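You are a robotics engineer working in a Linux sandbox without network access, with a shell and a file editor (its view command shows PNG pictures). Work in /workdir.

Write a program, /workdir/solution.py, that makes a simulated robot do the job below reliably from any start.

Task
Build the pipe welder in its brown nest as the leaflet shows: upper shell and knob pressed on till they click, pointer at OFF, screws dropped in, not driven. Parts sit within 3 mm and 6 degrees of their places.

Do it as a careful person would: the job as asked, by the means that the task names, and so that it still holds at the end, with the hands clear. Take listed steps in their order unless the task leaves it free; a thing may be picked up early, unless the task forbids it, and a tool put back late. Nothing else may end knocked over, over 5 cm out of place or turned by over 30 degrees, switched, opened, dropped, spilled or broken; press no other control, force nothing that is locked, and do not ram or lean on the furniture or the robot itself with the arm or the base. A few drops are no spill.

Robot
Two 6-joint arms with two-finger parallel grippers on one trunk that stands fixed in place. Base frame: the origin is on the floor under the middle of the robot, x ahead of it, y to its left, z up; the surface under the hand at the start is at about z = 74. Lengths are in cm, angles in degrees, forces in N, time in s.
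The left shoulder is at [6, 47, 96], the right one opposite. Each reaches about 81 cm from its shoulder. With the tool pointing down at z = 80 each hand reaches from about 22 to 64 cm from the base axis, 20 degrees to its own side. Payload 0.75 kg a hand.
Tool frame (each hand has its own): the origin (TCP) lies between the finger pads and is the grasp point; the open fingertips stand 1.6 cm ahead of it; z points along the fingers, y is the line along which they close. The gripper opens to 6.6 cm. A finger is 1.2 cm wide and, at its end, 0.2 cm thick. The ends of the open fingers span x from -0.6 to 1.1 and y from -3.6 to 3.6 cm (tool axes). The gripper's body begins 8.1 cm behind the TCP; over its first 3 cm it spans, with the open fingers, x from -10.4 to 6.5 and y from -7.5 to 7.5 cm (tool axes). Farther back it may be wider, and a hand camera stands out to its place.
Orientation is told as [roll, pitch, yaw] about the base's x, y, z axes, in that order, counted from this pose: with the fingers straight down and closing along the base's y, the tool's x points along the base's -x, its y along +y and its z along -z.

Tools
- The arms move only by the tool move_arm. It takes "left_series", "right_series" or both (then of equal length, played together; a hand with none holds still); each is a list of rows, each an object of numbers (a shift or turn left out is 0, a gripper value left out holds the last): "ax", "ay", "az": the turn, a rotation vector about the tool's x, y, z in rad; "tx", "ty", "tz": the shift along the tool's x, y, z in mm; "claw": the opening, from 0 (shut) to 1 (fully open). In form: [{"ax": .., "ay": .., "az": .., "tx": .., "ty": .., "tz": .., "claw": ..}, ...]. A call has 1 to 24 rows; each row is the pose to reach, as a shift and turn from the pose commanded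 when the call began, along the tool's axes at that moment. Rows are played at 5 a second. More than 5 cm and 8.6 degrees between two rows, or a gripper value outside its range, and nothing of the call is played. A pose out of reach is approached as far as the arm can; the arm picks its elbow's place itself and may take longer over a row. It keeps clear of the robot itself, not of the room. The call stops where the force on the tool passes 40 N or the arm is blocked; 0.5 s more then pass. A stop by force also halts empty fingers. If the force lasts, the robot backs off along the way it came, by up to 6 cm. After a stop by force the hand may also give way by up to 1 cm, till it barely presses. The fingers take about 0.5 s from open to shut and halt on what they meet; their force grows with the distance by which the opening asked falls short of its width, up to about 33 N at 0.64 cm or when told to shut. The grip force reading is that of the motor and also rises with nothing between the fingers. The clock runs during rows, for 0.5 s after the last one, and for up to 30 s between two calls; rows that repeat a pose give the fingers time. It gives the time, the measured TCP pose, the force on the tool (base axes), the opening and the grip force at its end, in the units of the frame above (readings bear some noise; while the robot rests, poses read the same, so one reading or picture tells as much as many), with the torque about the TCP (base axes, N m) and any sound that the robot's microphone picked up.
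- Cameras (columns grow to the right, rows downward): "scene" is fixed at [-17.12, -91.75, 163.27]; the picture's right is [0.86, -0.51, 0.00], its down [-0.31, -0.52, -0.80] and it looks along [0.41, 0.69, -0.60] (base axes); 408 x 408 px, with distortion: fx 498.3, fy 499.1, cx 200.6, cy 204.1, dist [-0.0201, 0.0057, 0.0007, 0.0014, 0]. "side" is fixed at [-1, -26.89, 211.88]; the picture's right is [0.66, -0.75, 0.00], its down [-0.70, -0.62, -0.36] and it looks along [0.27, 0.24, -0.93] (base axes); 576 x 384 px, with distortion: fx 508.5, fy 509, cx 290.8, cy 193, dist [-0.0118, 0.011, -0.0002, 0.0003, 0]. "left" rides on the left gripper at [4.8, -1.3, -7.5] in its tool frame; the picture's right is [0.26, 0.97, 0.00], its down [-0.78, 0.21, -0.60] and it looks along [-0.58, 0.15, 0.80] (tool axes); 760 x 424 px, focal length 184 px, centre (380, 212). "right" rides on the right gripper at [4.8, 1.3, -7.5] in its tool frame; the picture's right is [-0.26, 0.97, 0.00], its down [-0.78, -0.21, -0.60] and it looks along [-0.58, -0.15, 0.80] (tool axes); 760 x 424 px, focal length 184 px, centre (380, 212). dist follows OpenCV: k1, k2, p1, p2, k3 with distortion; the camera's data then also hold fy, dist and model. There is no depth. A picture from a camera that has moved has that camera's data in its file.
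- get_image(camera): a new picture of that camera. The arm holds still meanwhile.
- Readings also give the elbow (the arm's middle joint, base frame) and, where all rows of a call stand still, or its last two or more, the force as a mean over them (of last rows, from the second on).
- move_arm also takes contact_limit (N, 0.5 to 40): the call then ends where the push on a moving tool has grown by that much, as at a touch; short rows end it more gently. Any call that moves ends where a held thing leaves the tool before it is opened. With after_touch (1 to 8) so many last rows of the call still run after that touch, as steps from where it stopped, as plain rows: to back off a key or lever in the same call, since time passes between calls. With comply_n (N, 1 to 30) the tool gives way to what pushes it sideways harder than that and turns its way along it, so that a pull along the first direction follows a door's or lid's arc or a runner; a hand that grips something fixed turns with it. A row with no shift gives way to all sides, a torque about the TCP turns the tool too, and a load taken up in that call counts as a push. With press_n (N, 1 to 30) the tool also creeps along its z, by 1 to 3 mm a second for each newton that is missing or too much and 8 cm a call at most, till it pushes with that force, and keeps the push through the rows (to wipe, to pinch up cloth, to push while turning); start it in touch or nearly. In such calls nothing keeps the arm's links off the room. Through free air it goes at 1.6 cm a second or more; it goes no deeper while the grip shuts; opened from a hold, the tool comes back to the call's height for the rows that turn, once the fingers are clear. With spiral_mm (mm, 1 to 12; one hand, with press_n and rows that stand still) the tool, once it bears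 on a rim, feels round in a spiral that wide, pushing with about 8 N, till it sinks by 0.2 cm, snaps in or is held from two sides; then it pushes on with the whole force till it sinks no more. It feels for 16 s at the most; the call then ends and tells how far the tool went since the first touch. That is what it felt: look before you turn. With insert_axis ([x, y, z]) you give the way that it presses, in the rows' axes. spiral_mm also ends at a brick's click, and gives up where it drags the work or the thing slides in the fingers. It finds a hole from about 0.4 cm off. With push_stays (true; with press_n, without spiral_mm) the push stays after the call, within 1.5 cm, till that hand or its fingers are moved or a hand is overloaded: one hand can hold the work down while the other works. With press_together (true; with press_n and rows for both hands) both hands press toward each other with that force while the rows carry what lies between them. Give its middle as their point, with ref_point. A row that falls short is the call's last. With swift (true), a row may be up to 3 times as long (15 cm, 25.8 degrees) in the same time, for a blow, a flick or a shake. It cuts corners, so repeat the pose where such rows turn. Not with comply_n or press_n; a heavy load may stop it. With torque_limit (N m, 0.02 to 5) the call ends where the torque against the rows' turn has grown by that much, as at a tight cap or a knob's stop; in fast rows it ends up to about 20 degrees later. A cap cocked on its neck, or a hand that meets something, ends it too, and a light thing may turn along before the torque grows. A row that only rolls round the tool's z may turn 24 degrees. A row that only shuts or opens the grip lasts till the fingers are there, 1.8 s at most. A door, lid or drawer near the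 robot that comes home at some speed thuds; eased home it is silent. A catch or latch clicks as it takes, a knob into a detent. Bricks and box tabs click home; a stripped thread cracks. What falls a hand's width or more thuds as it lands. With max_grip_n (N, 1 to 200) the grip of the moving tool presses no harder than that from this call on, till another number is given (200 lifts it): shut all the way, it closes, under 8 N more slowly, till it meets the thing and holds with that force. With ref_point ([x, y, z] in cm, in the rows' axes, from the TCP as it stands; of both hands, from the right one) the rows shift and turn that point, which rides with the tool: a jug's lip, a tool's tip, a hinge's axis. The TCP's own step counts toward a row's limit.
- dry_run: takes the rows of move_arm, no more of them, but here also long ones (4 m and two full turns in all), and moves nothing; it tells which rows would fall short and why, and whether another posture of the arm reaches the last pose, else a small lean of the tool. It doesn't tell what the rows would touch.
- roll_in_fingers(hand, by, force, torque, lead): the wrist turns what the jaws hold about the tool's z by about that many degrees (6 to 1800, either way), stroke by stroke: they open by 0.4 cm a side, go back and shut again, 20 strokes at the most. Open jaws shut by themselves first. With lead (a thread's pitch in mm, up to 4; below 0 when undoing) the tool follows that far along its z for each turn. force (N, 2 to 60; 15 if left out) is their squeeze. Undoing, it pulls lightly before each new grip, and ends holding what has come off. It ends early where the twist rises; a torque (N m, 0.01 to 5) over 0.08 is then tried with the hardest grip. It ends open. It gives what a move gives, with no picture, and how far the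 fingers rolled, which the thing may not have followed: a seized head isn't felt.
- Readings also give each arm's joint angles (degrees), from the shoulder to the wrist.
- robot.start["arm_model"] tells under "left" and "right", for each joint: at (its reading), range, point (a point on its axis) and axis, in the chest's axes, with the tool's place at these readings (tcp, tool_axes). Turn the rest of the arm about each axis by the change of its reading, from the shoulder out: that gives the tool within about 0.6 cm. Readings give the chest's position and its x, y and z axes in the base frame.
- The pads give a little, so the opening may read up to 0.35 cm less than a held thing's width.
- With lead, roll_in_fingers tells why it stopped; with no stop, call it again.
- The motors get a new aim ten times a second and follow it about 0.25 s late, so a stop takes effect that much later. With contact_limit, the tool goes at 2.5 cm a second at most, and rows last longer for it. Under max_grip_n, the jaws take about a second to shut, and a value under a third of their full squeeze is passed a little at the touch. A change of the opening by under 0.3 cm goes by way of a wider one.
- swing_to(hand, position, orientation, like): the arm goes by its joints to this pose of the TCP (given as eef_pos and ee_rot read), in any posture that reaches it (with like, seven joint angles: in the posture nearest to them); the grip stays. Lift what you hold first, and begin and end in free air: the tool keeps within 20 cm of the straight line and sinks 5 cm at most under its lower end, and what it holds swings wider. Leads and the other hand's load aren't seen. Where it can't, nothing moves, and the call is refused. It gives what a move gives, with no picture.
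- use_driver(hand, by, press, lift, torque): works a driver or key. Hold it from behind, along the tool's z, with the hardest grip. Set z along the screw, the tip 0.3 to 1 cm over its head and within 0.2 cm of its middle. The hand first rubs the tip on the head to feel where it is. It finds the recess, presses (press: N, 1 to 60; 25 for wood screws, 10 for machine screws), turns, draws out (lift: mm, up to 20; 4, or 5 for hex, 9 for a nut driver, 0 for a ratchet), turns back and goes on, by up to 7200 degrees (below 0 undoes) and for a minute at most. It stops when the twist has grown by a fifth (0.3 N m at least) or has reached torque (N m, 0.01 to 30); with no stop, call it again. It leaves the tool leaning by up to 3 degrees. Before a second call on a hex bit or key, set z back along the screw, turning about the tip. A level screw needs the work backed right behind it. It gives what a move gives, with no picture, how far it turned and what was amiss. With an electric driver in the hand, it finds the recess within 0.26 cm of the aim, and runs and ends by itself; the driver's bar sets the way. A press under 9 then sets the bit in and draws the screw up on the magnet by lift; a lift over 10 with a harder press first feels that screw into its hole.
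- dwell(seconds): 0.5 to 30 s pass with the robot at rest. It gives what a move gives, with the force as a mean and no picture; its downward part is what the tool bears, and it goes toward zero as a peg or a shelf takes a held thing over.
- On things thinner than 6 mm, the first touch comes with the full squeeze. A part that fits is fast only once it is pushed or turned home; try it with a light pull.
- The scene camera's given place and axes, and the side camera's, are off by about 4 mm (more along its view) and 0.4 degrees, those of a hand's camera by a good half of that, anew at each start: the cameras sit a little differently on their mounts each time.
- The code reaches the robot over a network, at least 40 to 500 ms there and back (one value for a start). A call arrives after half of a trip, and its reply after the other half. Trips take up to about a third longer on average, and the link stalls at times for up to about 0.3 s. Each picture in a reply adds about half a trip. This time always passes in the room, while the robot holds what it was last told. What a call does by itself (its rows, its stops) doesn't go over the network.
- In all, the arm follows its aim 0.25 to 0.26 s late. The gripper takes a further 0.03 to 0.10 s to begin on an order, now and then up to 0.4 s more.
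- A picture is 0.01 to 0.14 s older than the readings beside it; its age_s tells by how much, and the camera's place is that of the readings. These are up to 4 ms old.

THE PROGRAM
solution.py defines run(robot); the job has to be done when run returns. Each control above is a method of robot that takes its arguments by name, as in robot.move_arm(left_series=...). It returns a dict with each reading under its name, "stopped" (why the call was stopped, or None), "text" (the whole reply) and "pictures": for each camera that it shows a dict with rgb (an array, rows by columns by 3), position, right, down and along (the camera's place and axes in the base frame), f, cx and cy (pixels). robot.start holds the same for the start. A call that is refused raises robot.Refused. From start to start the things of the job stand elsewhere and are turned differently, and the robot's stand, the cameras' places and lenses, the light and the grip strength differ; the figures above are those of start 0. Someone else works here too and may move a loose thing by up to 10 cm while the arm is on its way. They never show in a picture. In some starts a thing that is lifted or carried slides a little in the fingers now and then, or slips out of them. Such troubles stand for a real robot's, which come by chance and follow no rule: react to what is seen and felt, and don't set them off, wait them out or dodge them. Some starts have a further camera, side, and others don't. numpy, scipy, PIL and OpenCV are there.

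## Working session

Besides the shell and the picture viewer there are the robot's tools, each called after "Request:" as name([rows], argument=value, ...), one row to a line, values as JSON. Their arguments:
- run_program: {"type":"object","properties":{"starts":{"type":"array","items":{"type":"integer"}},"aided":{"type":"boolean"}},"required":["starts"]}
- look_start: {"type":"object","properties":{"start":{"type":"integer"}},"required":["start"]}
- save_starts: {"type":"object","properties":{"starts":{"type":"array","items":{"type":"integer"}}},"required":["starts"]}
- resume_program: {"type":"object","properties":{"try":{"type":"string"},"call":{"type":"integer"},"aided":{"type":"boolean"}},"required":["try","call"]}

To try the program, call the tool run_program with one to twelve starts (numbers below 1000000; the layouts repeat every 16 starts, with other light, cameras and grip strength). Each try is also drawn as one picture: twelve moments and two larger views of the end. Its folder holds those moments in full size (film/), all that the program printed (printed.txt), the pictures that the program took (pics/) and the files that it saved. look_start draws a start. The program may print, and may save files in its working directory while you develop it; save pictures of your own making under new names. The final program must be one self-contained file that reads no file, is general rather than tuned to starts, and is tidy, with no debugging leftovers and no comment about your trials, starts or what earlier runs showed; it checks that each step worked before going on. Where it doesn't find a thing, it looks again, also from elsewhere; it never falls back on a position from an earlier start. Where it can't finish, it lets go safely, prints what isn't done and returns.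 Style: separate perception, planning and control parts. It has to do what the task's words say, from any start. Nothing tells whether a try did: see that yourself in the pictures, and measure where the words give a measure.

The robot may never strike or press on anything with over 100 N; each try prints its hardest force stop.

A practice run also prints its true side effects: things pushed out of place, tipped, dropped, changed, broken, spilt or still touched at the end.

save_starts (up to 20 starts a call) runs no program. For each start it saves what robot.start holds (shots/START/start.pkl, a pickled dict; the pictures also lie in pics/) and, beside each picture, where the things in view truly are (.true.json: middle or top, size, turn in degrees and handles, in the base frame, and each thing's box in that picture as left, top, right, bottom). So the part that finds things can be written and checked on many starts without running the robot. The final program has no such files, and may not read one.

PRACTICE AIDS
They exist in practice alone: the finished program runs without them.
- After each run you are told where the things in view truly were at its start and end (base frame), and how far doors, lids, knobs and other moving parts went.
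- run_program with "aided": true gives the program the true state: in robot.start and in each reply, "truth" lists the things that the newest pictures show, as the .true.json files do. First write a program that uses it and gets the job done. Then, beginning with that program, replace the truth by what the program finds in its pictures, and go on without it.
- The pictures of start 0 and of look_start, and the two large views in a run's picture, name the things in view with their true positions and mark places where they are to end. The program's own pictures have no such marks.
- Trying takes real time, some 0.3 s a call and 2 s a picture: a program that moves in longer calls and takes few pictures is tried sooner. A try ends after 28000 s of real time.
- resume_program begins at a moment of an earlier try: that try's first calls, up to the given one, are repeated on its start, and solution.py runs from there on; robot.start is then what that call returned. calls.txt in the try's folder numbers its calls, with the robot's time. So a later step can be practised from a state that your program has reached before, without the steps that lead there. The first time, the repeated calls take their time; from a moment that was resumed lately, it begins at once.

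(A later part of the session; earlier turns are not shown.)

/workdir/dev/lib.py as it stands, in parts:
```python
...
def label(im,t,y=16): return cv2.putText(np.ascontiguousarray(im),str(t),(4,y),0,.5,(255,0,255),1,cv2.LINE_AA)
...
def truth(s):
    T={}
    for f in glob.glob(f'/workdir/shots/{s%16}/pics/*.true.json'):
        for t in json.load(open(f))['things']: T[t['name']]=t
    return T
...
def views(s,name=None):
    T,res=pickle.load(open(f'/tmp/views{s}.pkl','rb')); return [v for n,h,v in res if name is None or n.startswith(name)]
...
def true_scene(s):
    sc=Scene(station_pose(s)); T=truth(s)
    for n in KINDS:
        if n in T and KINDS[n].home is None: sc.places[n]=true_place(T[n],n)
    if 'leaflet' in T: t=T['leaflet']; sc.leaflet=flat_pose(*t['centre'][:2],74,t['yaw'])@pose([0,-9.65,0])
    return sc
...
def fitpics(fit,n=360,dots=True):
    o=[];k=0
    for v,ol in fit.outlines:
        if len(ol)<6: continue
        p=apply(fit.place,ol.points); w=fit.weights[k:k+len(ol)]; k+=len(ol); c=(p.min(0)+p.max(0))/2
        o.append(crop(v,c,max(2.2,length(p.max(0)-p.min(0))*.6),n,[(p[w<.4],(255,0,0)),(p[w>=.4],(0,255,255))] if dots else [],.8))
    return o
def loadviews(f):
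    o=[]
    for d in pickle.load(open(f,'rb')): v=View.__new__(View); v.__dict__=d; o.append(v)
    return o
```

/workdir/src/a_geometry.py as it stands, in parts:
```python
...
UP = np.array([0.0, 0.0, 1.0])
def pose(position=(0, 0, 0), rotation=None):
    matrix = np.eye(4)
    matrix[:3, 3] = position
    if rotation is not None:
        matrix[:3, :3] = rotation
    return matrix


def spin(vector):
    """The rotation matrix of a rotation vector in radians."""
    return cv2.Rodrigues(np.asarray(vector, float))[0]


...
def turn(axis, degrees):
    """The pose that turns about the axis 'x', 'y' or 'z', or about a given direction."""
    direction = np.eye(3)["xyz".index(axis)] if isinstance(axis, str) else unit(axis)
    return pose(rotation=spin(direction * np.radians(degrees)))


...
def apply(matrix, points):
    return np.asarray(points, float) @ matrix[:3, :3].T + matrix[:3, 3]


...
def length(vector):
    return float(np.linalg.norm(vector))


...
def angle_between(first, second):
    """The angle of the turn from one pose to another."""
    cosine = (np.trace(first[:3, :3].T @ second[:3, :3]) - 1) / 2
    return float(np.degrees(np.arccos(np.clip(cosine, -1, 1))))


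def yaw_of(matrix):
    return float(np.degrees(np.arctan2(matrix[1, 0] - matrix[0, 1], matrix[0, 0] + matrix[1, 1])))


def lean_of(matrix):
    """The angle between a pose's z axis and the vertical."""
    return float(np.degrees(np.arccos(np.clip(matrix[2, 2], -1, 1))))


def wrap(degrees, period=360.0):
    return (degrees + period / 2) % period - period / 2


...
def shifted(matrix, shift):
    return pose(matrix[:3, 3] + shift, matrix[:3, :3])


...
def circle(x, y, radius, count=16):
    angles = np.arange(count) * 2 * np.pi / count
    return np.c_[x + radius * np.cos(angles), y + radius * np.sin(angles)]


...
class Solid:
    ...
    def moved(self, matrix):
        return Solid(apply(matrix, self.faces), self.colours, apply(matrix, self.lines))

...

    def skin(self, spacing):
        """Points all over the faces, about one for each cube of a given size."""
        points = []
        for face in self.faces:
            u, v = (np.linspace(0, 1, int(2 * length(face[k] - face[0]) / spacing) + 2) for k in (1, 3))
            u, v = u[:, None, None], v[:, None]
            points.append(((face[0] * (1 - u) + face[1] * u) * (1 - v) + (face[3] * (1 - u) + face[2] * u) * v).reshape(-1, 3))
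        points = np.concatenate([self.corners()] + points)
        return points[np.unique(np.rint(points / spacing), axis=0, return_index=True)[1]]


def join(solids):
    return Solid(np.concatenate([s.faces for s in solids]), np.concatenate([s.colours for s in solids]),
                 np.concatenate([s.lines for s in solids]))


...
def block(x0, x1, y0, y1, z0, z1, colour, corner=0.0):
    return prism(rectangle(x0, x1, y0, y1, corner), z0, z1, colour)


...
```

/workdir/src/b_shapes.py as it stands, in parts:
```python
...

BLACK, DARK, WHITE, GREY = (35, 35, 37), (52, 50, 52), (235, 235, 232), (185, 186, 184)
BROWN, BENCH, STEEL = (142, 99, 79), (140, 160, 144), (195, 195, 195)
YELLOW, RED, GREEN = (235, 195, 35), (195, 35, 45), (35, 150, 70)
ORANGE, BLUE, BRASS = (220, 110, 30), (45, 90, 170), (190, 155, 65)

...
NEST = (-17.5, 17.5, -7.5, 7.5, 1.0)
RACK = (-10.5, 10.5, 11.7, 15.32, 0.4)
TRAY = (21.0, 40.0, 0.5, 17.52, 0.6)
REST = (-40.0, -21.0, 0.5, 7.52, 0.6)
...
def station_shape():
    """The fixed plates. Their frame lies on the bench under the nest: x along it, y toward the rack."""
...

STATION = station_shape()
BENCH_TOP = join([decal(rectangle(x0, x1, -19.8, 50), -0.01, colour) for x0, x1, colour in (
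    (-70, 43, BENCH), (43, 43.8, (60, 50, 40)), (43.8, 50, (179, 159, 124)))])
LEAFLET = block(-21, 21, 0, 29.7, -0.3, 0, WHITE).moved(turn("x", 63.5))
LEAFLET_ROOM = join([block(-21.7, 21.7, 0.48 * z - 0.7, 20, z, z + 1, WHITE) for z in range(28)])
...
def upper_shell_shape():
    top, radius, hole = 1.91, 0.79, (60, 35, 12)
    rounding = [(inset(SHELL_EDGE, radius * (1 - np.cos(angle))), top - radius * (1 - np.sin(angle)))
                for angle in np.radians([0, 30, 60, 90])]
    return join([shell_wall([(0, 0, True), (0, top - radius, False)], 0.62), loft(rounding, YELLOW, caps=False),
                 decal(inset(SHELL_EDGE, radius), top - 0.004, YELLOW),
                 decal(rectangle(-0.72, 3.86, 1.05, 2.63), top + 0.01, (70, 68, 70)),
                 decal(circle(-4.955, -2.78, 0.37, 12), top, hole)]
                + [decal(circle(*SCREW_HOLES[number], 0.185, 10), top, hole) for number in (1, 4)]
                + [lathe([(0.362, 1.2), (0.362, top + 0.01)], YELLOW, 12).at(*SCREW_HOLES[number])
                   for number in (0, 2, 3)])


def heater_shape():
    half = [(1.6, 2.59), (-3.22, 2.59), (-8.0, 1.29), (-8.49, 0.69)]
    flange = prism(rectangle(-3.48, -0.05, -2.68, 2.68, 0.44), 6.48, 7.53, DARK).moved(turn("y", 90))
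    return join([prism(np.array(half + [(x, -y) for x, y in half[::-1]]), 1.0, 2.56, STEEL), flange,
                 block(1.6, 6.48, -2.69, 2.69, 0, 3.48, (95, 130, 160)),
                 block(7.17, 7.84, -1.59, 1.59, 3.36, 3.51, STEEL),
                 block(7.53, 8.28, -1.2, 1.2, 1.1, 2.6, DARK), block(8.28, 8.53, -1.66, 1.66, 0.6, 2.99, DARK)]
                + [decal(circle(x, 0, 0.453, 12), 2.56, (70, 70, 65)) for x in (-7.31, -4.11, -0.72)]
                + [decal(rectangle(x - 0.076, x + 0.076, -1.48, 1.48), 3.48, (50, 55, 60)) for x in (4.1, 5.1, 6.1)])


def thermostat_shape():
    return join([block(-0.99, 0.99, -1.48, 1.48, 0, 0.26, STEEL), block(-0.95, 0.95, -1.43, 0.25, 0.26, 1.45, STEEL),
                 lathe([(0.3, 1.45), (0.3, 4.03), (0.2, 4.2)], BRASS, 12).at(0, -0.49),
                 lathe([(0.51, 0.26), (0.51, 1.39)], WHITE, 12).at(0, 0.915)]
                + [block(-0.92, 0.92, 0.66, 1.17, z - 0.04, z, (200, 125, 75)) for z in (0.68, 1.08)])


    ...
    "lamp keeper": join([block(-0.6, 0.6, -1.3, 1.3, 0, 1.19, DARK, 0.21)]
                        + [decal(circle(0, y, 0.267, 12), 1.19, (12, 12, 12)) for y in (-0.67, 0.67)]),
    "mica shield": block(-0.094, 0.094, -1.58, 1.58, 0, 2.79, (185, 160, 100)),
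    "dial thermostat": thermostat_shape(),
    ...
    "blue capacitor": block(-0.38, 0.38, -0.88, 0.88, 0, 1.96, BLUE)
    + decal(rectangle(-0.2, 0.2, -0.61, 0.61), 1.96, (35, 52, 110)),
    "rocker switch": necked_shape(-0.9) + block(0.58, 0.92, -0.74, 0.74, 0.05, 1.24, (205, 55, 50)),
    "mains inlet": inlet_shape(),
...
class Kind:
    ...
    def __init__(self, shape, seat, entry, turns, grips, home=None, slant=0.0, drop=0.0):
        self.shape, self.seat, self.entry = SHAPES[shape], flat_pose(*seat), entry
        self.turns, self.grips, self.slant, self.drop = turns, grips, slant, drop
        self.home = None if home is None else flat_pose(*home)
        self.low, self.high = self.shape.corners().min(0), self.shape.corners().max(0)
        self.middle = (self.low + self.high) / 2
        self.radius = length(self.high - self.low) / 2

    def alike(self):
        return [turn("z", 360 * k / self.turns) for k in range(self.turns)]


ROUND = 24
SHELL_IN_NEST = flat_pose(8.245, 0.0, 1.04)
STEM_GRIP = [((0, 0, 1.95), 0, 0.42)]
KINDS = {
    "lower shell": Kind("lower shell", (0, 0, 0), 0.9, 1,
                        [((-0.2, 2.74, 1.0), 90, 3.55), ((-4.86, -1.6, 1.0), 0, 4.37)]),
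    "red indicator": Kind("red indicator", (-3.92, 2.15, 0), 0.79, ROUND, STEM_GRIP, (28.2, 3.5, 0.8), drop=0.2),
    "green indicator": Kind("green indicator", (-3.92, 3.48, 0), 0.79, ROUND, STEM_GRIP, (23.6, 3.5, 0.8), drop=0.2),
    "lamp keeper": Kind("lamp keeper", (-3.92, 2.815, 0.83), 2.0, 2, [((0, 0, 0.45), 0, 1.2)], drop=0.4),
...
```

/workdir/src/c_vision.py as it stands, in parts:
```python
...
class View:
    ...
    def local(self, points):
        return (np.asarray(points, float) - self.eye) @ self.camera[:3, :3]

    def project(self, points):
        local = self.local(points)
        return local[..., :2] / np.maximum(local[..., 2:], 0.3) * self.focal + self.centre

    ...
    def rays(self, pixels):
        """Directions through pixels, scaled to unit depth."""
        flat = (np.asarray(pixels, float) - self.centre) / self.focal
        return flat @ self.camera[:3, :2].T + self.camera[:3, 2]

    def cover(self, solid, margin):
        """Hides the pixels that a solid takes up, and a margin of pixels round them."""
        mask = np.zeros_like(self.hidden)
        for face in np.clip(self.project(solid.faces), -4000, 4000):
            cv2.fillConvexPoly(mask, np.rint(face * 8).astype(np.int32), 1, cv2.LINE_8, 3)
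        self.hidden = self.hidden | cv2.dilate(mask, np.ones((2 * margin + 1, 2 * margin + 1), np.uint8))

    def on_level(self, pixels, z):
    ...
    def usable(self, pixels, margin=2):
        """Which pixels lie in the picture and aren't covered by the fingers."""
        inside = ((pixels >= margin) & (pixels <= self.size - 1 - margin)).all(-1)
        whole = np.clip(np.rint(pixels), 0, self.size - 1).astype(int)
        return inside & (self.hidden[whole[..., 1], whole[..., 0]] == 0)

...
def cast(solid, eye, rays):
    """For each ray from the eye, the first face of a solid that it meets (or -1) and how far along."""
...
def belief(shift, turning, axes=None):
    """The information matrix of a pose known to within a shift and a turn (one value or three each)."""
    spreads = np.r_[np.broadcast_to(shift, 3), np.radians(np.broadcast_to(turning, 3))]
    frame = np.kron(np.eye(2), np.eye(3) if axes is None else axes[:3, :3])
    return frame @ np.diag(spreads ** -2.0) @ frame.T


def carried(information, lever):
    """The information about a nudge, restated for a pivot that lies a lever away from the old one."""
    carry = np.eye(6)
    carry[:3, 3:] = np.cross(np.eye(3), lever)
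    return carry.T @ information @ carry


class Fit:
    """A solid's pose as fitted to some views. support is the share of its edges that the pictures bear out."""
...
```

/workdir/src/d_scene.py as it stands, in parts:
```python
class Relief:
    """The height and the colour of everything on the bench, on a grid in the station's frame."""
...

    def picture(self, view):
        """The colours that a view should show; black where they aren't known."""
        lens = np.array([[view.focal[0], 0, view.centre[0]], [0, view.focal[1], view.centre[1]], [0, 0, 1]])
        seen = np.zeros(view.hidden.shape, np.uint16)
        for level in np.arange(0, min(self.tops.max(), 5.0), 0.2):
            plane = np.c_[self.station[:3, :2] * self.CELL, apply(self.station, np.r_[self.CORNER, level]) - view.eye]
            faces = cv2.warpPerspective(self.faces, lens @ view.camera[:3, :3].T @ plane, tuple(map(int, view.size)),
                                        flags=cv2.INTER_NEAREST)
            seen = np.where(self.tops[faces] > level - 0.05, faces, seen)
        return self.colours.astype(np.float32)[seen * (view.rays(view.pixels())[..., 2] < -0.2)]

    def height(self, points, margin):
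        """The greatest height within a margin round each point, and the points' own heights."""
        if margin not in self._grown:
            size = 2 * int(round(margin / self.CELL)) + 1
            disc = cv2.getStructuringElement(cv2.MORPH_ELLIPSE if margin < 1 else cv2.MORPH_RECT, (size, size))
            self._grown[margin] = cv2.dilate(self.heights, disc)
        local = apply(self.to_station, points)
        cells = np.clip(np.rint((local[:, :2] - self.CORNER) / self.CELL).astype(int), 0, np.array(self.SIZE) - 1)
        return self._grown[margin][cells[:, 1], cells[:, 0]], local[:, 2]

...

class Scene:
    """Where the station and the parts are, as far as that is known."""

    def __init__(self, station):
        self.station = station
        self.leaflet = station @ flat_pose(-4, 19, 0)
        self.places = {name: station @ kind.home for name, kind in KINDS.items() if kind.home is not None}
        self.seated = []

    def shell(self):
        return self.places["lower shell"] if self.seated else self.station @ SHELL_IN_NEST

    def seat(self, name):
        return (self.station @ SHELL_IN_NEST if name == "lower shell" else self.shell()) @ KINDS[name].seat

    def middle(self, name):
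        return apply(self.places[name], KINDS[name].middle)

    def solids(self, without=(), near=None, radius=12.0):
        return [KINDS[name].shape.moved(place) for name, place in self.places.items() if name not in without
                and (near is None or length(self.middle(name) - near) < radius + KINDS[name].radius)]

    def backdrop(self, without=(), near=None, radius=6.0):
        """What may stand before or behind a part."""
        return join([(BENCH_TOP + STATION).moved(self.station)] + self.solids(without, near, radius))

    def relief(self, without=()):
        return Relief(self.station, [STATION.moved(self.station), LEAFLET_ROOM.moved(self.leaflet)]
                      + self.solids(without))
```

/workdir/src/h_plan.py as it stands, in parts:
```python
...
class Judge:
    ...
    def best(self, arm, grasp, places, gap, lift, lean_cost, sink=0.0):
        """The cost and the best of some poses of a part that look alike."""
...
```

```bash
cd /workdir; python - <<'E'
p='src/b_shapes.py'; s=open(p).read()
s=s.replace("(35, 35, 37), (52, 50, 52), (235, 235, 232), (185, 186, 184)","(35, 35, 37), (46, 46, 47), (245, 244, 240), (185, 186, 184)")
s=s.replace("YELLOW, RED, GREEN = (235, 195, 35), (195, 35, 45), (35, 150, 70)","YELLOW, RED, GREEN = (248, 208, 35), (185, 65, 66), (65, 155, 90)")
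s=s.replace("ORANGE, BLUE, BRASS = (220, 110, 30), (45, 90, 170), (190, 155, 65)","ORANGE, BLUE, BRASS = (230, 148, 70), (82, 122, 195), (192, 165, 92)")
s=s.replace("(95, 130, 160)","(115, 142, 162)").replace("(50, 55, 60)","(65, 85, 100)").replace("(70, 70, 65)","(65, 68, 67)").replace("(200, 125, 75)","(195, 140, 102)")
s=s.replace("(185, 160, 100)","(198, 182, 140)").replace("(35, 52, 110)","(62, 92, 162)").replace("(205, 55, 50)","RED").replace("(12, 12, 12)","(18, 18, 18)").replace("(70, 68, 70)","(95, 93, 90)")
s=s.replace('''        self.radius = length(self.high - self.low) / 2
''','''        self.radius = length(self.high - self.low) / 2
        self.big = self.radius > 4
        self.skin = self.shape.skin(0.5 if self.big else 0.2)
''')
open(p,'w').write(s)
p='src/d_scene.py'; s=open(p).read()
a=s.index('    def picture('); b=s.index('    def height(')
s=s[:a]+'''    def picture(self, view):
        """The colours that a view should show (black where they aren't known), and where it shows side walls."""
        lens = np.array([[view.focal[0], 0, view.centre[0]], [0, view.focal[1], view.centre[1]], [0, 0, 1]])
        seen, walls = np.zeros(view.hidden.shape, np.uint16), np.zeros(view.hidden.shape, bool)
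        for level in np.arange(0, min(self.tops.max(), 6.0), 0.2):
            plane = np.c_[self.station[:3, :2] * self.CELL, apply(self.station, np.r_[self.CORNER, level]) - view.eye]
            faces = cv2.warpPerspective(self.faces, lens @ view.camera[:3, :3].T @ plane, tuple(map(int, view.size)),
                                        flags=cv2.INTER_NEAREST)
            hit = (self.tops > level - 0.05)[faces]
            walls = np.where(hit, self.tops[faces] > level + 0.15, walls) | (hit & walls & (faces != seen))
            walls |= hit & (self.tops[seen] < level - 0.3)
            seen = np.where(hit, faces, seen)
        return self.colours.astype(np.float32)[seen * (view.rays(view.pixels())[..., 2] < -0.2)], walls

'''+s[b:]
a=s.index('    def picture('); b=s.index('    def height(')
s=s[:a]+'''    def picture(self, view):
        """The colours that a view should show (black where they aren't known), and where it shows side walls."""
        lens = np.array([[view.focal[0], 0, view.centre[0]], [0, view.focal[1], view.centre[1]], [0, 0, 1]])
        seen, levels = np.zeros(view.hidden.shape, np.uint16), np.zeros(view.hidden.shape, np.float32)
        for level in np.arange(0, min(self.tops.max(), 6.0), 0.2):
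            plane = np.c_[self.station[:3, :2] * self.CELL, apply(self.station, np.r_[self.CORNER, level]) - view.eye]
            faces = cv2.warpPerspective(self.faces, lens @ view.camera[:3, :3].T @ plane, tuple(map(int, view.size)),
                                        flags=cv2.INTER_NEAREST)
            hit = (self.tops > level - 0.05)[faces]
            seen[hit], levels[hit] = faces[hit], level
        seen[view.rays(view.pixels())[..., 2] > -0.2] = 0
        return self.colours.astype(np.float32)[seen], self.tops[seen] > levels + 0.18

'''+s[b:]
s=s.replace('''class Scene:''','''def settle(kind, place, ground, bias=(0, 0, 0)):
    """The pose in which a part comes to rest on the ground: flat, or tipped over a step.

    bias shifts its centre of weight.
    """
    for _ in range(3):
        points, centre = apply(place, kind.skin), apply(place, kind.middle)
        below, own = ground.height(points, 0.0)
        if np.ptp(below) < 0.1 and _ == 0:
            return shifted(place, (below - own).max() * UP)
        near = below - own > (below - own).max() - 1.2
        levers = (points[near] - centre - bias)[:, :2]
        limit = 0.1 if kind.big else 0.22
        lift, *slope = linprog([1, 0, 0], -np.c_[np.ones(len(levers)), levers], (own - below)[near],
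                               bounds=[(None, None), (-limit, limit), (-limit, limit)]).x
        pivot = centre + bias
        place = pose(pivot + lift * UP, spin([slope[1], -slope[0], 0])) @ pose(-pivot) @ place
        if length(slope) < 0.03:
            break
    return place


class Scene:''').replace("for _ in range(3):\n        points","for step in range(3):\n        points").replace("and _ == 0","and step == 0")
open(p,'w').write(s)
E
cat > src/db_evidence.py <<'E'


def mismatch(rgb, colour, dimmest, brightest, palest, tolerance):
    """How badly pixels fit a colour, from 0 to 1, when that may show dimmer, brighter or paler."""
    colour = np.asarray(colour, np.float32)
    level, own_level = rgb.mean(-1), colour.mean(-1) + 1e-3
    tint, own_tint = rgb - level[..., None], colour - own_level[..., None]
    strength = np.einsum("...k,...k->...", own_tint, own_tint) + 1e-3
    light = np.clip(level / own_level, dimmest, brightest)
    share = np.clip(np.einsum("...k,...k->...", tint, own_tint) / strength, palest * light, 1.15 * light)
    tint = tint - share[..., None] * own_tint
    spread = 4 + tolerance * (0.1 * level + light * np.sqrt(strength))
    misses = np.einsum("...k,...k->...", tint, tint) / spread ** 2 + ((level - light * own_level) / (4 + 0.04 * level)) ** 2
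    return np.minimum(misses / 9, 1)


class Evidence:
    """A view with its light evened out, and how little each of its pixels looks like the bare ground."""

    def __init__(self, view, ground):
        self.view = view
        expected, walls = ground.picture(view)
        known, self.valid = expected.any(2), view.hidden == 0
        expected = np.where(known[..., None], cv2.GaussianBlur(expected, (0, 0), 0.7), np.float32(BENCH))
        rgb = cv2.GaussianBlur(view.rgb.astype(np.float32), (0, 0), 0.6)
        sample = (known & self.valid)[::4, ::4]
        if sample.any():
            rgb /= np.median((rgb / (expected + 1))[::4, ::4][sample], axis=0) + 0.01
        ratio = rgb[::4, ::4].mean(2) / (expected[::4, ::4].mean(2) + 1)
        weight = sample * (1 - mismatch(rgb[::4, ::4], expected[::4, ::4], 0.5, 1.4, 0.6, 0.1)) + np.float32(0.02)
        light = cv2.GaussianBlur(weight * np.where(weight > 0.1, ratio, 1), (0, 0), 5) / cv2.GaussianBlur(weight, (0, 0), 5)
        rgb /= cv2.resize(light, rgb.shape[1::-1])[..., None]
        dimmest = 0.8 - 0.55 * cv2.dilate(walls.astype(np.uint8), np.ones((7, 7), np.uint8)).astype(np.float32)
        surprise = np.min([mismatch(rgb, np.roll(expected, shift, (0, 1)), dimmest, 1.05, 0.72, 0.1)
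                           for shift in ((0, 0), (1, 1), (1, -1), (-1, 1), (-1, -1))], 0)
        self.rgb, self.surprise = rgb.astype(np.float16), np.where(known, surprise, 0.6).astype(np.float16)

    def hide(self, solid, margin):
        self.valid &= self.view.mask(solid, margin) == 0

    def gain(self, where, colour):
        """How much better than the ground a part's colour explains some pixels, from -1 to 1."""
        rgb = self.rgb[where].astype(np.float32)
        misses = mismatch(rgb, colour, 0.6, 1.25 + 30 / np.mean(colour), 0.45, 0.17)
        return (self.surprise[where] - PART_HANDICAP - (1 - PART_HANDICAP) * misses) * self.valid[where]

    def worth(self, points):
        """The pixels of some points, and how well the view shows them."""
        view = self.view
        pixels, sight = view.project(points), view.eye - points
        columns, rows = np.moveaxis(np.clip(np.rint(pixels), 0, view.size - 1).astype(int), -1, 0)
        distance = np.linalg.norm(sight, axis=-1)
        shown = view.usable(pixels) & self.valid[rows, columns] & (view.local(points)[..., 2] > 2)
        return (rows, columns), shown * (sight[..., 2].clip(0) / distance * 20 / distance) ** 2


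PART_HANDICAP = 0.12


class Patch:
    """The piece of a view round a point, against which poses of parts are scored by their colours."""

    def __init__(self, evidence, point, radius):
        self.evidence, self.view = evidence, evidence.view
        depth = self.view.local(point)[2]
        self.pixel_area = depth ** 3 / length(point - self.view.eye) / self.view.focal.prod()
        corners = self.view.project(point + radius * np.array(list(itertools.product((-1, 1), (-1, 1), (-0.4, 0.6)))))
        self.low, self.high = (np.clip(edge, 0, self.view.size).astype(int) for edge in (corners.min(0), corners.max(0)))
        self._gains = {}

    def gains(self, colour):
        if colour not in self._gains:
            window = np.s_[self.low[1]:self.high[1], self.low[0]:self.high[0]]
            self._gains[colour] = np.pad(self.evidence.gain(window, colour), 1)
        return self._gains[colour]

    def scores(self, solid, shifts, others=None, samples=500):
        """For each shift of a solid, the area that it explains better than the ground; and its area in view."""
        view = self.view
        corners = view.project(solid.corners())
        low, high = np.maximum(corners.min(0), self.low), np.minimum(corners.max(0), self.high)
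        if (high <= low).any():
            return np.zeros(len(shifts)), 0.0
        stride = max(0.7, np.sqrt((high - low).prod() / samples))
        pixels = np.stack(np.meshgrid(*[np.arange(a + stride / 2, b, stride) for a, b in zip(low, high)]), -1).reshape(-1, 2)
        faces, _ = cast(solid if others is None else solid + others, view.eye, view.rays(pixels))
        own = (faces >= 0) & (faces < len(solid.faces))
        pixels, faces = pixels[own], faces[own]
        centre = solid.corners().mean(0)
        moves = view.project(centre + shifts) - view.project(centre) - self.low + 1
        colours = solid.colours[faces] * np.where(solid.normals[faces, 2:] > 0.5, 1.0, 0.6)
        totals = np.zeros(len(shifts))
        for colour in set(map(tuple, colours)):
            gains = self.gains(colour)
            cells = np.clip(np.rint(pixels[(colours == colour).all(1), None] + moves), 0, np.array(gains.shape[::-1]) - 1)
            totals += gains[cells[..., 1].astype(int), cells[..., 0].astype(int)].sum(0)
        area = stride ** 2 * self.pixel_area
        return totals * area, view.usable(pixels).sum() * area


def grid_of_shifts(reach, step):
    steps = np.arange(-round(reach / step), round(reach / step) + 1) * step
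    return np.array([(x, y, 0) for x in steps for y in steps])


class Finding:
    """A pose of a part. score is the area that it explains, in square cm; quality is that as a share."""

    def __init__(self, name, fit, score, quality):
        self.name, self.fit, self.place, self.score, self.quality = name, fit, fit.place, score, quality


class Spot:
    """A point on the bench where something lies, with the views that show it best."""

    def __init__(self, point, evidences, ground, backdrop, radius, count=3):
        self.point, self.ground, self.backdrop = point, ground, backdrop
        ring = point + np.r_[[(0, 0, 0)], np.c_[circle(0, 0, 0.45 * radius, 6), np.ones(6)]]
        worths = [(evidence.worth(ring)[1], evidence) for evidence in evidences]
        worths = sorted([(worth.mean() * (worth > 0).mean() ** 2, evidence) for worth, evidence in worths],
                        key=lambda item: -item[0])
        self.patches = [Patch(evidence, point, 1.6 * radius) for worth, evidence in worths[:count]
                        if worth > 0.12 * worths[0][0]]

    def best_shift(self, kind, place, shifts, samples=500):
        totals, areas = zip(*[patch.scores(kind.shape.moved(place), shifts, None, samples) for patch in self.patches])
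        totals = np.mean(totals, 0)
        return float(totals.max()), shifted(place, shifts[totals.argmax()]), float(np.mean(areas))

    def rest(self, kind, rotation, point, bias=(0, 0, 0)):
        return settle(kind, shifted(rotation, point - apply(rotation, kind.middle)), self.ground, np.asarray(bias))

    def identify(self, name, lying=True):
        """The pose of a part that explains the spot best."""
        kind = KINDS[name]
        wide, fine = (grid_of_shifts(4.0, 0.5), grid_of_shifts(0.6, 0.2)) if kind.big else (
            grid_of_shifts(1.2, 0.2), grid_of_shifts(0.3, 0.1))
        rough = []
        for number, (side, turns) in enumerate(kind.sides() if lying else kind.sides()[:1]):
            for yaw in np.arange(0, 360 / turns, 12 if kind.big else 20):
                rotation = turn("z", yaw) @ side
                flat = shifted(rotation, self.point - apply(rotation, kind.middle))
                flat = shifted(flat, (self.point[2] - SPOT_HEIGHT - apply(flat, kind.skin)[:, 2].min()) * UP)
                score, place, _ = self.best_shift(kind, flat, wide, 300)
                rough.append((score * (LYING if number else 1), number, rotation, apply(place, kind.middle)))
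        rough.sort(key=lambda item: -item[0])
        kept = [item for rank, item in enumerate(rough) if item[0] > 0.6 * rough[0][0] and
                sum(other[1] == item[1] for other in rough[:rank]) < (2 if item[1] else 6)][:12] or rough[:1]
        findings = []
        for _, number, rotation, point in kept:
            starts = []
            for bias in np.r_[[(0, 0, 0)], np.c_[circle(0, 0, 0.25 * kind.radius, 4), np.zeros(4)]]:
                place = self.rest(kind, rotation, point, bias)
                if all(angle_between(place, other) > 4 for other in starts):
                    starts.append(place)
            place = max((self.best_shift(kind, start, fine) for start in starts), key=lambda item: item[0])[1]
            findings.append(self.refine(name, place, angle_between(place, rotation) > 1.5, LYING if number else 1))
        return max(findings, key=lambda finding: finding.score)

    def refine(self, name, place, tipped, likelihood=1.0):
        kind = KINDS[name]
        loose = (4 if kind.big else 8) if tipped else 0.7
        prior = carried(belief([0.4, 0.4, 0.15 if tipped else 0.04], [loose, loose, 10]),
                        place[:3, 3] - apply(place, kind.middle))
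        fit = Fit([patch.view for patch in self.patches], kind.shape, place, prior, self.backdrop,
                  (10, 6, 3, 2) if kind.big else (4, 3, 2), 5.0 if kind.big else 2.5)
        score, _, area = self.best_shift(kind, fit.place, np.zeros((1, 3)), 1500)
        finding = Finding(name, fit, likelihood * (max(score, 0) + 0.15 * area) * fit.support, score / max(area, 0.1))
        finding.area = area
        return finding


SPOT_HEIGHT, LYING = 0.6, 0.92


class Stock:
    """Finds the loose parts in some views."""

    CELL = 0.25

    def __init__(self, scene, views, names):
        fixed = [(BENCH_TOP + STATION).moved(scene.station)] + scene.solids(without=names)
        self.scene, self.ground = scene, Relief(scene.station, fixed)
        self.backdrop = join([BENCH_TOP.moved(scene.station), PLATES.moved(scene.station)])
        self.evidences = [Evidence(view, self.ground) for view in views]
        x, y = np.meshgrid(np.arange(-58, 48, self.CELL), np.arange(-21, 38, self.CELL))
        self.points = apply(scene.station, np.stack([x, y, 0 * x], -1))
        below = self.ground.height(self.points.reshape(-1, 3), 0.0)[0].reshape(x.shape)
        self.points[..., 2] += cv2.morphologyEx(below, cv2.MORPH_OPEN, np.ones((11, 11), np.uint8)) + SPOT_HEIGHT

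    def hide(self, solid, margin=3):
        for evidence in self.evidences:
            evidence.hide(solid, margin)

    def chart(self, colours):
        """For each point of the bench, how clearly the views show one of some colours there."""
        total, weight = np.zeros(self.points.shape[:2]), 0.05
        for evidence in self.evidences:
            (rows, columns), worth = evidence.worth(self.points)
            odd = (evidence.surprise[rows, columns] > 0.15) & (worth > 0)
            where = rows[odd], columns[odd]
            total[odd] += worth[odd] * np.max([evidence.gain(where, shade * np.array(colour)).clip(0)
                                               for colour in colours for shade in (1.0, 0.6)], 0)
            weight = weight + worth
        return total / weight

    def peaks(self, name, count, near=None, reach=0.0):
        """The points at which a part's colours show best."""
        kind = KINDS[name]
        chart = cv2.GaussianBlur(self.chart(kind.colours), (0, 0), 0.28 * kind.radius / self.CELL)
        if near is not None:
            chart[np.linalg.norm(self.points - near, axis=2) > reach] = 0
        found = []
        while len(found) < count and chart.max() > (0.02 if not found else max(0.02, 0.12 * found[0][0])):
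            point = self.points[np.unravel_index(chart.argmax(), chart.shape)]
            found.append((chart.max(), point))
            chart[np.linalg.norm(self.points - point, axis=2) < 1.1 * kind.radius] = 0
        return found

    def spot(self, point, radius):
        return Spot(point, self.evidences, self.ground, self.backdrop, radius)
E
python - <<'E'
p='/workdir/src/c_vision.py'; s=open(p).read()
s=s.replace('''    def cover(self, solid, margin):
        """Hides the pixels that a solid takes up, and a margin of pixels round them."""
        mask''','''    def mask(self, solid, margin):
        """The pixels that a solid takes up, and a margin of pixels round them."""
        mask''').replace('''        self.hidden = self.hidden | cv2.dilate(mask, np.ones((2 * margin + 1, 2 * margin + 1), np.uint8))
''','''        return cv2.dilate(mask, np.ones((2 * margin + 1, 2 * margin + 1), np.uint8))

    def cover(self, solid, margin):
        self.hidden = self.hidden | self.mask(solid, margin)
''')
open(p,'w').write(s)
p='/workdir/src/b_shapes.py'; s=open(p).read()
s=s.replace('''        self.skin = self.shape.skin(0.5 if self.big else 0.2)
''','''        self.skin = self.shape.skin(0.5 if self.big else 0.2)
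        self.colours = self.shape.main_colours()
''').replace('''        return [turn("z", 360 * k / self.turns) for k in range(self.turns)]
''','''        return [turn("z", 360 * k / self.turns) for k in range(self.turns)]

    def sides(self):
        """The ways in which the part can lie, upright first, each with how many turns then look alike."""
        if self.big:
            return [(pose(), 1)]
        yaws = {1: (0, 90, 180, 270), 2: (0, 90)}.get(self.turns, (0,))
        return ([(pose(), self.turns)] + [(turn("x", 90) @ turn("z", yaw), 1) for yaw in yaws]
                + [(turn("x", 180), self.turns)])
''').replace("STATION = station_shape()\n","STATION = station_shape()\nPLATES = join([block(*bounds[:4], 0, bounds[4], colour) for bounds, colour in (\n    (NEST, BROWN), (RACK, BROWN), (REST, BROWN), (TRAY, (217, 220, 218)))])\n")
open(p,'w').write(s)
p='/workdir/src/a_geometry.py'; s=open(p).read()
s=s.replace('''    def skin(''','''    def main_colours(self):
        """The colours that take up much of the faces."""
        areas = np.linalg.norm(np.cross(*(self.faces[:, 2:] - self.faces[:, :2]).swapaxes(0, 1)), axis=1)
        return [colour for colour in sorted(set(map(tuple, self.colours)))
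                if areas[(self.colours == colour).all(1)].sum() > 0.025 * areas.sum()]

    def skin(''')
open(p,'w').write(s)
E
cd dev; cat > t_stock.py <<'E'
from lib import *
LOOSE=[n for n,k in KINDS.items() if k.home is None]
for s in map(int,sys.argv[1:]):
    V=[v for v in loadviews('/tmp/sv%d.pkl'%s) if v.tag=='survey']; T=truth(s); ts=true_scene(s); sc=Scene(ts.station); sc.leaflet=ts.leaflet; t0=time.time()
    K=Stock(sc,V,LOOSE); K.hide(LEAFLET.moved(sc.leaflet)+block(-22,22,4,20,0,.3,WHITE).moved(sc.leaflet),6); print('start',s,'%.1fs'%(time.time()-t0)); ims=[]
    for n in sorted(LOOSE,key=lambda n:-KINDS[n].radius):
        t0=time.time(); P=K.peaks(n,6); t=T[n]; d=[length((p-t['centre'])[:2]) for _,p in P]; k=int(np.argmin(d)); t1=time.time()
        f=K.spot(P[k][1],KINDS[n].radius).identify(n); e=apply(f.place,KINDS[n].middle)-t['centre']
        print('%-15s'%n,'peaks',' '.join(('%.2f'+'*'*(i==k))%v for i,(v,_) in enumerate(P)).ljust(31),'d%.1f'%d[k],'| err',e.round(1),'yaw %.0f'%wrap(yaw_of(f.place)-t['yaw'],360/KINDS[n].turns),'tilt %.0f/%d'%(lean_of(f.place),t['tilt']),'sc %.1f q %.2f sup %.2f n%d'%(f.score,f.quality,f.fit.support,len(f.fit.outlines)),'%.1f+%.1fs'%(t1-t0,time.time()-t1))
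        if KINDS[n].big: K.hide(KINDS[n].shape.moved(f.place))
        ims.append(label(fitpics(f.fit,180)[0],'%d %s'%(s,n[:8])))
    pickle.dump(ims,open('/tmp/ims%d.pkl'%s,'wb'))
E
python t_stock.py 13 & python t_stock.py 6 > /tmp/o6; wait; cat /tmp/o6
```

```text
start 13 3.6s
heater unit     peaks 0.54* 0.35 0.12 0.12 0.12 0.10  d4.3 | err [ 0.  0. -0.] yaw 0 tilt 10/10 sc 40.0 q 0.62 sup 0.65 n3 0.3+0.8s
upper shell     peaks 0.64 0.61* 0.32 0.31 0.16 0.12  d4.2 | err [0.1 0.  0. ] yaw -0 tilt 0/0 sc 41.7 q 0.78 sup 0.58 n3 0.2+0.5s
lower shell     peaks 0.64* 0.32 0.12                 d3.9 | err [-0.   0.   0.1] yaw 0 tilt 0/0 sc 44.0 q 0.82 sup 0.56 n3 0.2+0.9s
dial thermostat peaks 0.55* 0.42 0.34 0.25 0.25 0.22  d0.2 | err [ 0.  0. -0.] yaw 1 tilt 0/0 sc 2.8 q 0.59 sup 0.53 n2 0.2+0.4s
pointer knob    peaks 0.63* 0.63 0.61 0.60 0.39 0.38  d0.2 | err [-0. -0.  0.] yaw 1 tilt 0/0 sc 1.8 q 0.63 sup 0.48 n2 0.2+0.9s
terminal block  peaks 0.69 0.55* 0.43 0.31 0.30 0.30  d0.8 | err [ 0.  -0.1 -0. ] yaw -1 tilt 0/0 sc 1.9 q 0.40 sup 0.60 n3 0.2+0.6s
rocker switch   peaks 0.77* 0.73 0.72 0.69 0.45 0.44  d0.5 | err [ 0.1 -0.  -0.1] yaw -1 tilt 0/0 sc 1.7 q 0.63 sup 0.52 n3 0.2+0.9s
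lamp keeper     peaks 0.73* 0.72 0.71 0.69 0.43 0.42  d0.4 | err [ 0.1 -0.1 -0.1] yaw 1 tilt 4/0 sc 2.2 q 0.74 sup 0.63 n2 0.2+1.0s
mains inlet     peaks 0.77 0.74 0.72 0.69* 0.45 0.44  d0.3 | err [-0.1 -0.1 -0.2] yaw 35 tilt 160/22 sc 1.1 q 0.51 sup 0.55 n3 0.5+1.4s
blue capacitor  peaks 0.85* 0.62 0.53 0.45 0.40 0.40  d0.2 | err [ 0.1 -0.  -0. ] yaw 77 tilt 90/90 sc 2.3 q 0.89 sup 0.71 n3 0.2+0.3s
shaft bush      peaks 0.82* 0.46 0.45 0.44 0.43 0.37  d0.3 | err [0.  0.  0.1] yaw 2 tilt 90/90 sc 1.0 q 0.84 sup 0.54 n3 0.2+0.2s
start 6 3.6s
heater unit     peaks 0.57 0.38* 0.13 0.11 0.11 0.10  d4.9 | err [ 0.   0.1 -0. ] yaw -0 tilt 0/0 sc 34.4 q 0.55 sup 0.51 n2 0.3+0.5s
upper shell     peaks 0.62 0.56* 0.32 0.29 0.14 0.13  d4.5 | err [ 0.1 -0.   0.1] yaw -0 tilt 0/0 sc 36.7 q 0.75 sup 0.64 n3 0.2+0.5s
lower shell     peaks 0.62* 0.29 0.13 0.08            d3.7 | err [0.  0.  0.1] yaw 0 tilt 0/0 sc 28.4 q 0.81 sup 0.55 n3 0.2+0.9s
dial thermostat peaks 0.58* 0.31 0.28 0.26 0.26 0.26  d0.2 | err [ 0.1  0.  -0. ] yaw 0 tilt 0/0 sc 3.1 q 0.57 sup 0.64 n3 0.2+0.6s
pointer knob    peaks 0.74* 0.70 0.69 0.53 0.39 0.38  d0.3 | err [ 0. -0.  0.] yaw 0 tilt 0/0 sc 2.7 q 0.71 sup 0.55 n2 0.2+0.6s
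terminal block  peaks 0.69 0.38 0.37 0.36* 0.30 0.29  d0.8 | err [ 0.  0. -0.] yaw -0 tilt 0/0 sc 1.2 q 0.26 sup 0.61 n3 0.2+0.6s
rocker switch   peaks 0.79 0.79 0.77 0.66* 0.48 0.47  d0.6 | err [ 0.1  0.  -0. ] yaw -2 tilt 21/21 sc 2.0 q 0.57 sup 0.60 n3 0.2+1.2s
lamp keeper     peaks 0.80 0.80 0.79* 0.62 0.42 0.40  d0.1 | err [ 0.  0. -0.] yaw -0 tilt 0/0 sc 3.2 q 0.75 sup 0.85 n3 0.2+0.4s
mains inlet     peaks 0.81 0.80* 0.78 0.64 0.43 0.41  d0.2 | err [ 0.   0.  -0.1] yaw 0 tilt 0/0 sc 2.0 q 0.74 sup 0.60 n3 0.2+0.8s
blue capacitor  peaks 0.77* 0.58 0.54 0.52 0.46 0.45  d0.1 | err [ 0.  -0.1 -0. ] yaw -2 tilt 0/0 sc 2.3 q 0.83 sup 0.79 n2 0.2+0.3s
shaft bush      peaks 0.74* 0.53 0.50 0.43 0.39 0.36  d0.2 | err [ 0.  0. -0.] yaw -6 tilt 0/0 sc 1.7 q 0.80 sup 0.85 n3 0.2+0.2s
```

```bash
cd /workdir; wc -l src/*.py dev/*.py
```

```text
   226 src/a_geometry.py
   241 src/b_shapes.py
   264 src/c_vision.py
   100 src/d_scene.py
    25 src/da_station.py
   221 src/db_evidence.py
   129 src/e_kinematics.py
    57 src/f_eye.py
   189 src/g_arm.py
   189 src/h_plan.py
   230 src/i_work.py
     9 dev/an1.py
    19 dev/an2.py
    26 dev/an3.py
     8 dev/an4.py
    84 dev/base.py
    16 dev/crops.py
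    40 dev/f_big.py
    33 dev/f_finger.py
    21 dev/f_fric.py
    34 dev/f_joint.py
    33 dev/f_kin.py
    32 dev/f_kin2.py
    28 dev/f_kin3.py
    34 dev/f_lower.py
    54 dev/f_small.py
    30 dev/f_station.py
    17 dev/f_station2.py
    27 dev/f_station3.py
    32 dev/f_upper.py
     9 dev/fits.py
    56 dev/fitter.py
   175 dev/lib.py
    12 dev/mkviews.py
    49 dev/mosaic.py
     5 dev/o1.py
    21 dev/o2.py
    11 dev/o3.py
     6 dev/o4.py
    15 dev/replay.py
    13 dev/s2.py
    16 dev/scanposes.py
    21 dev/sheet.py
     4 dev/t1.py
     9 dev/t2.py
    28 dev/t_col.py
     8 dev/t_ev.py
    14 dev/t_plan.py
    12 dev/t_stock.py
  2932 total
```

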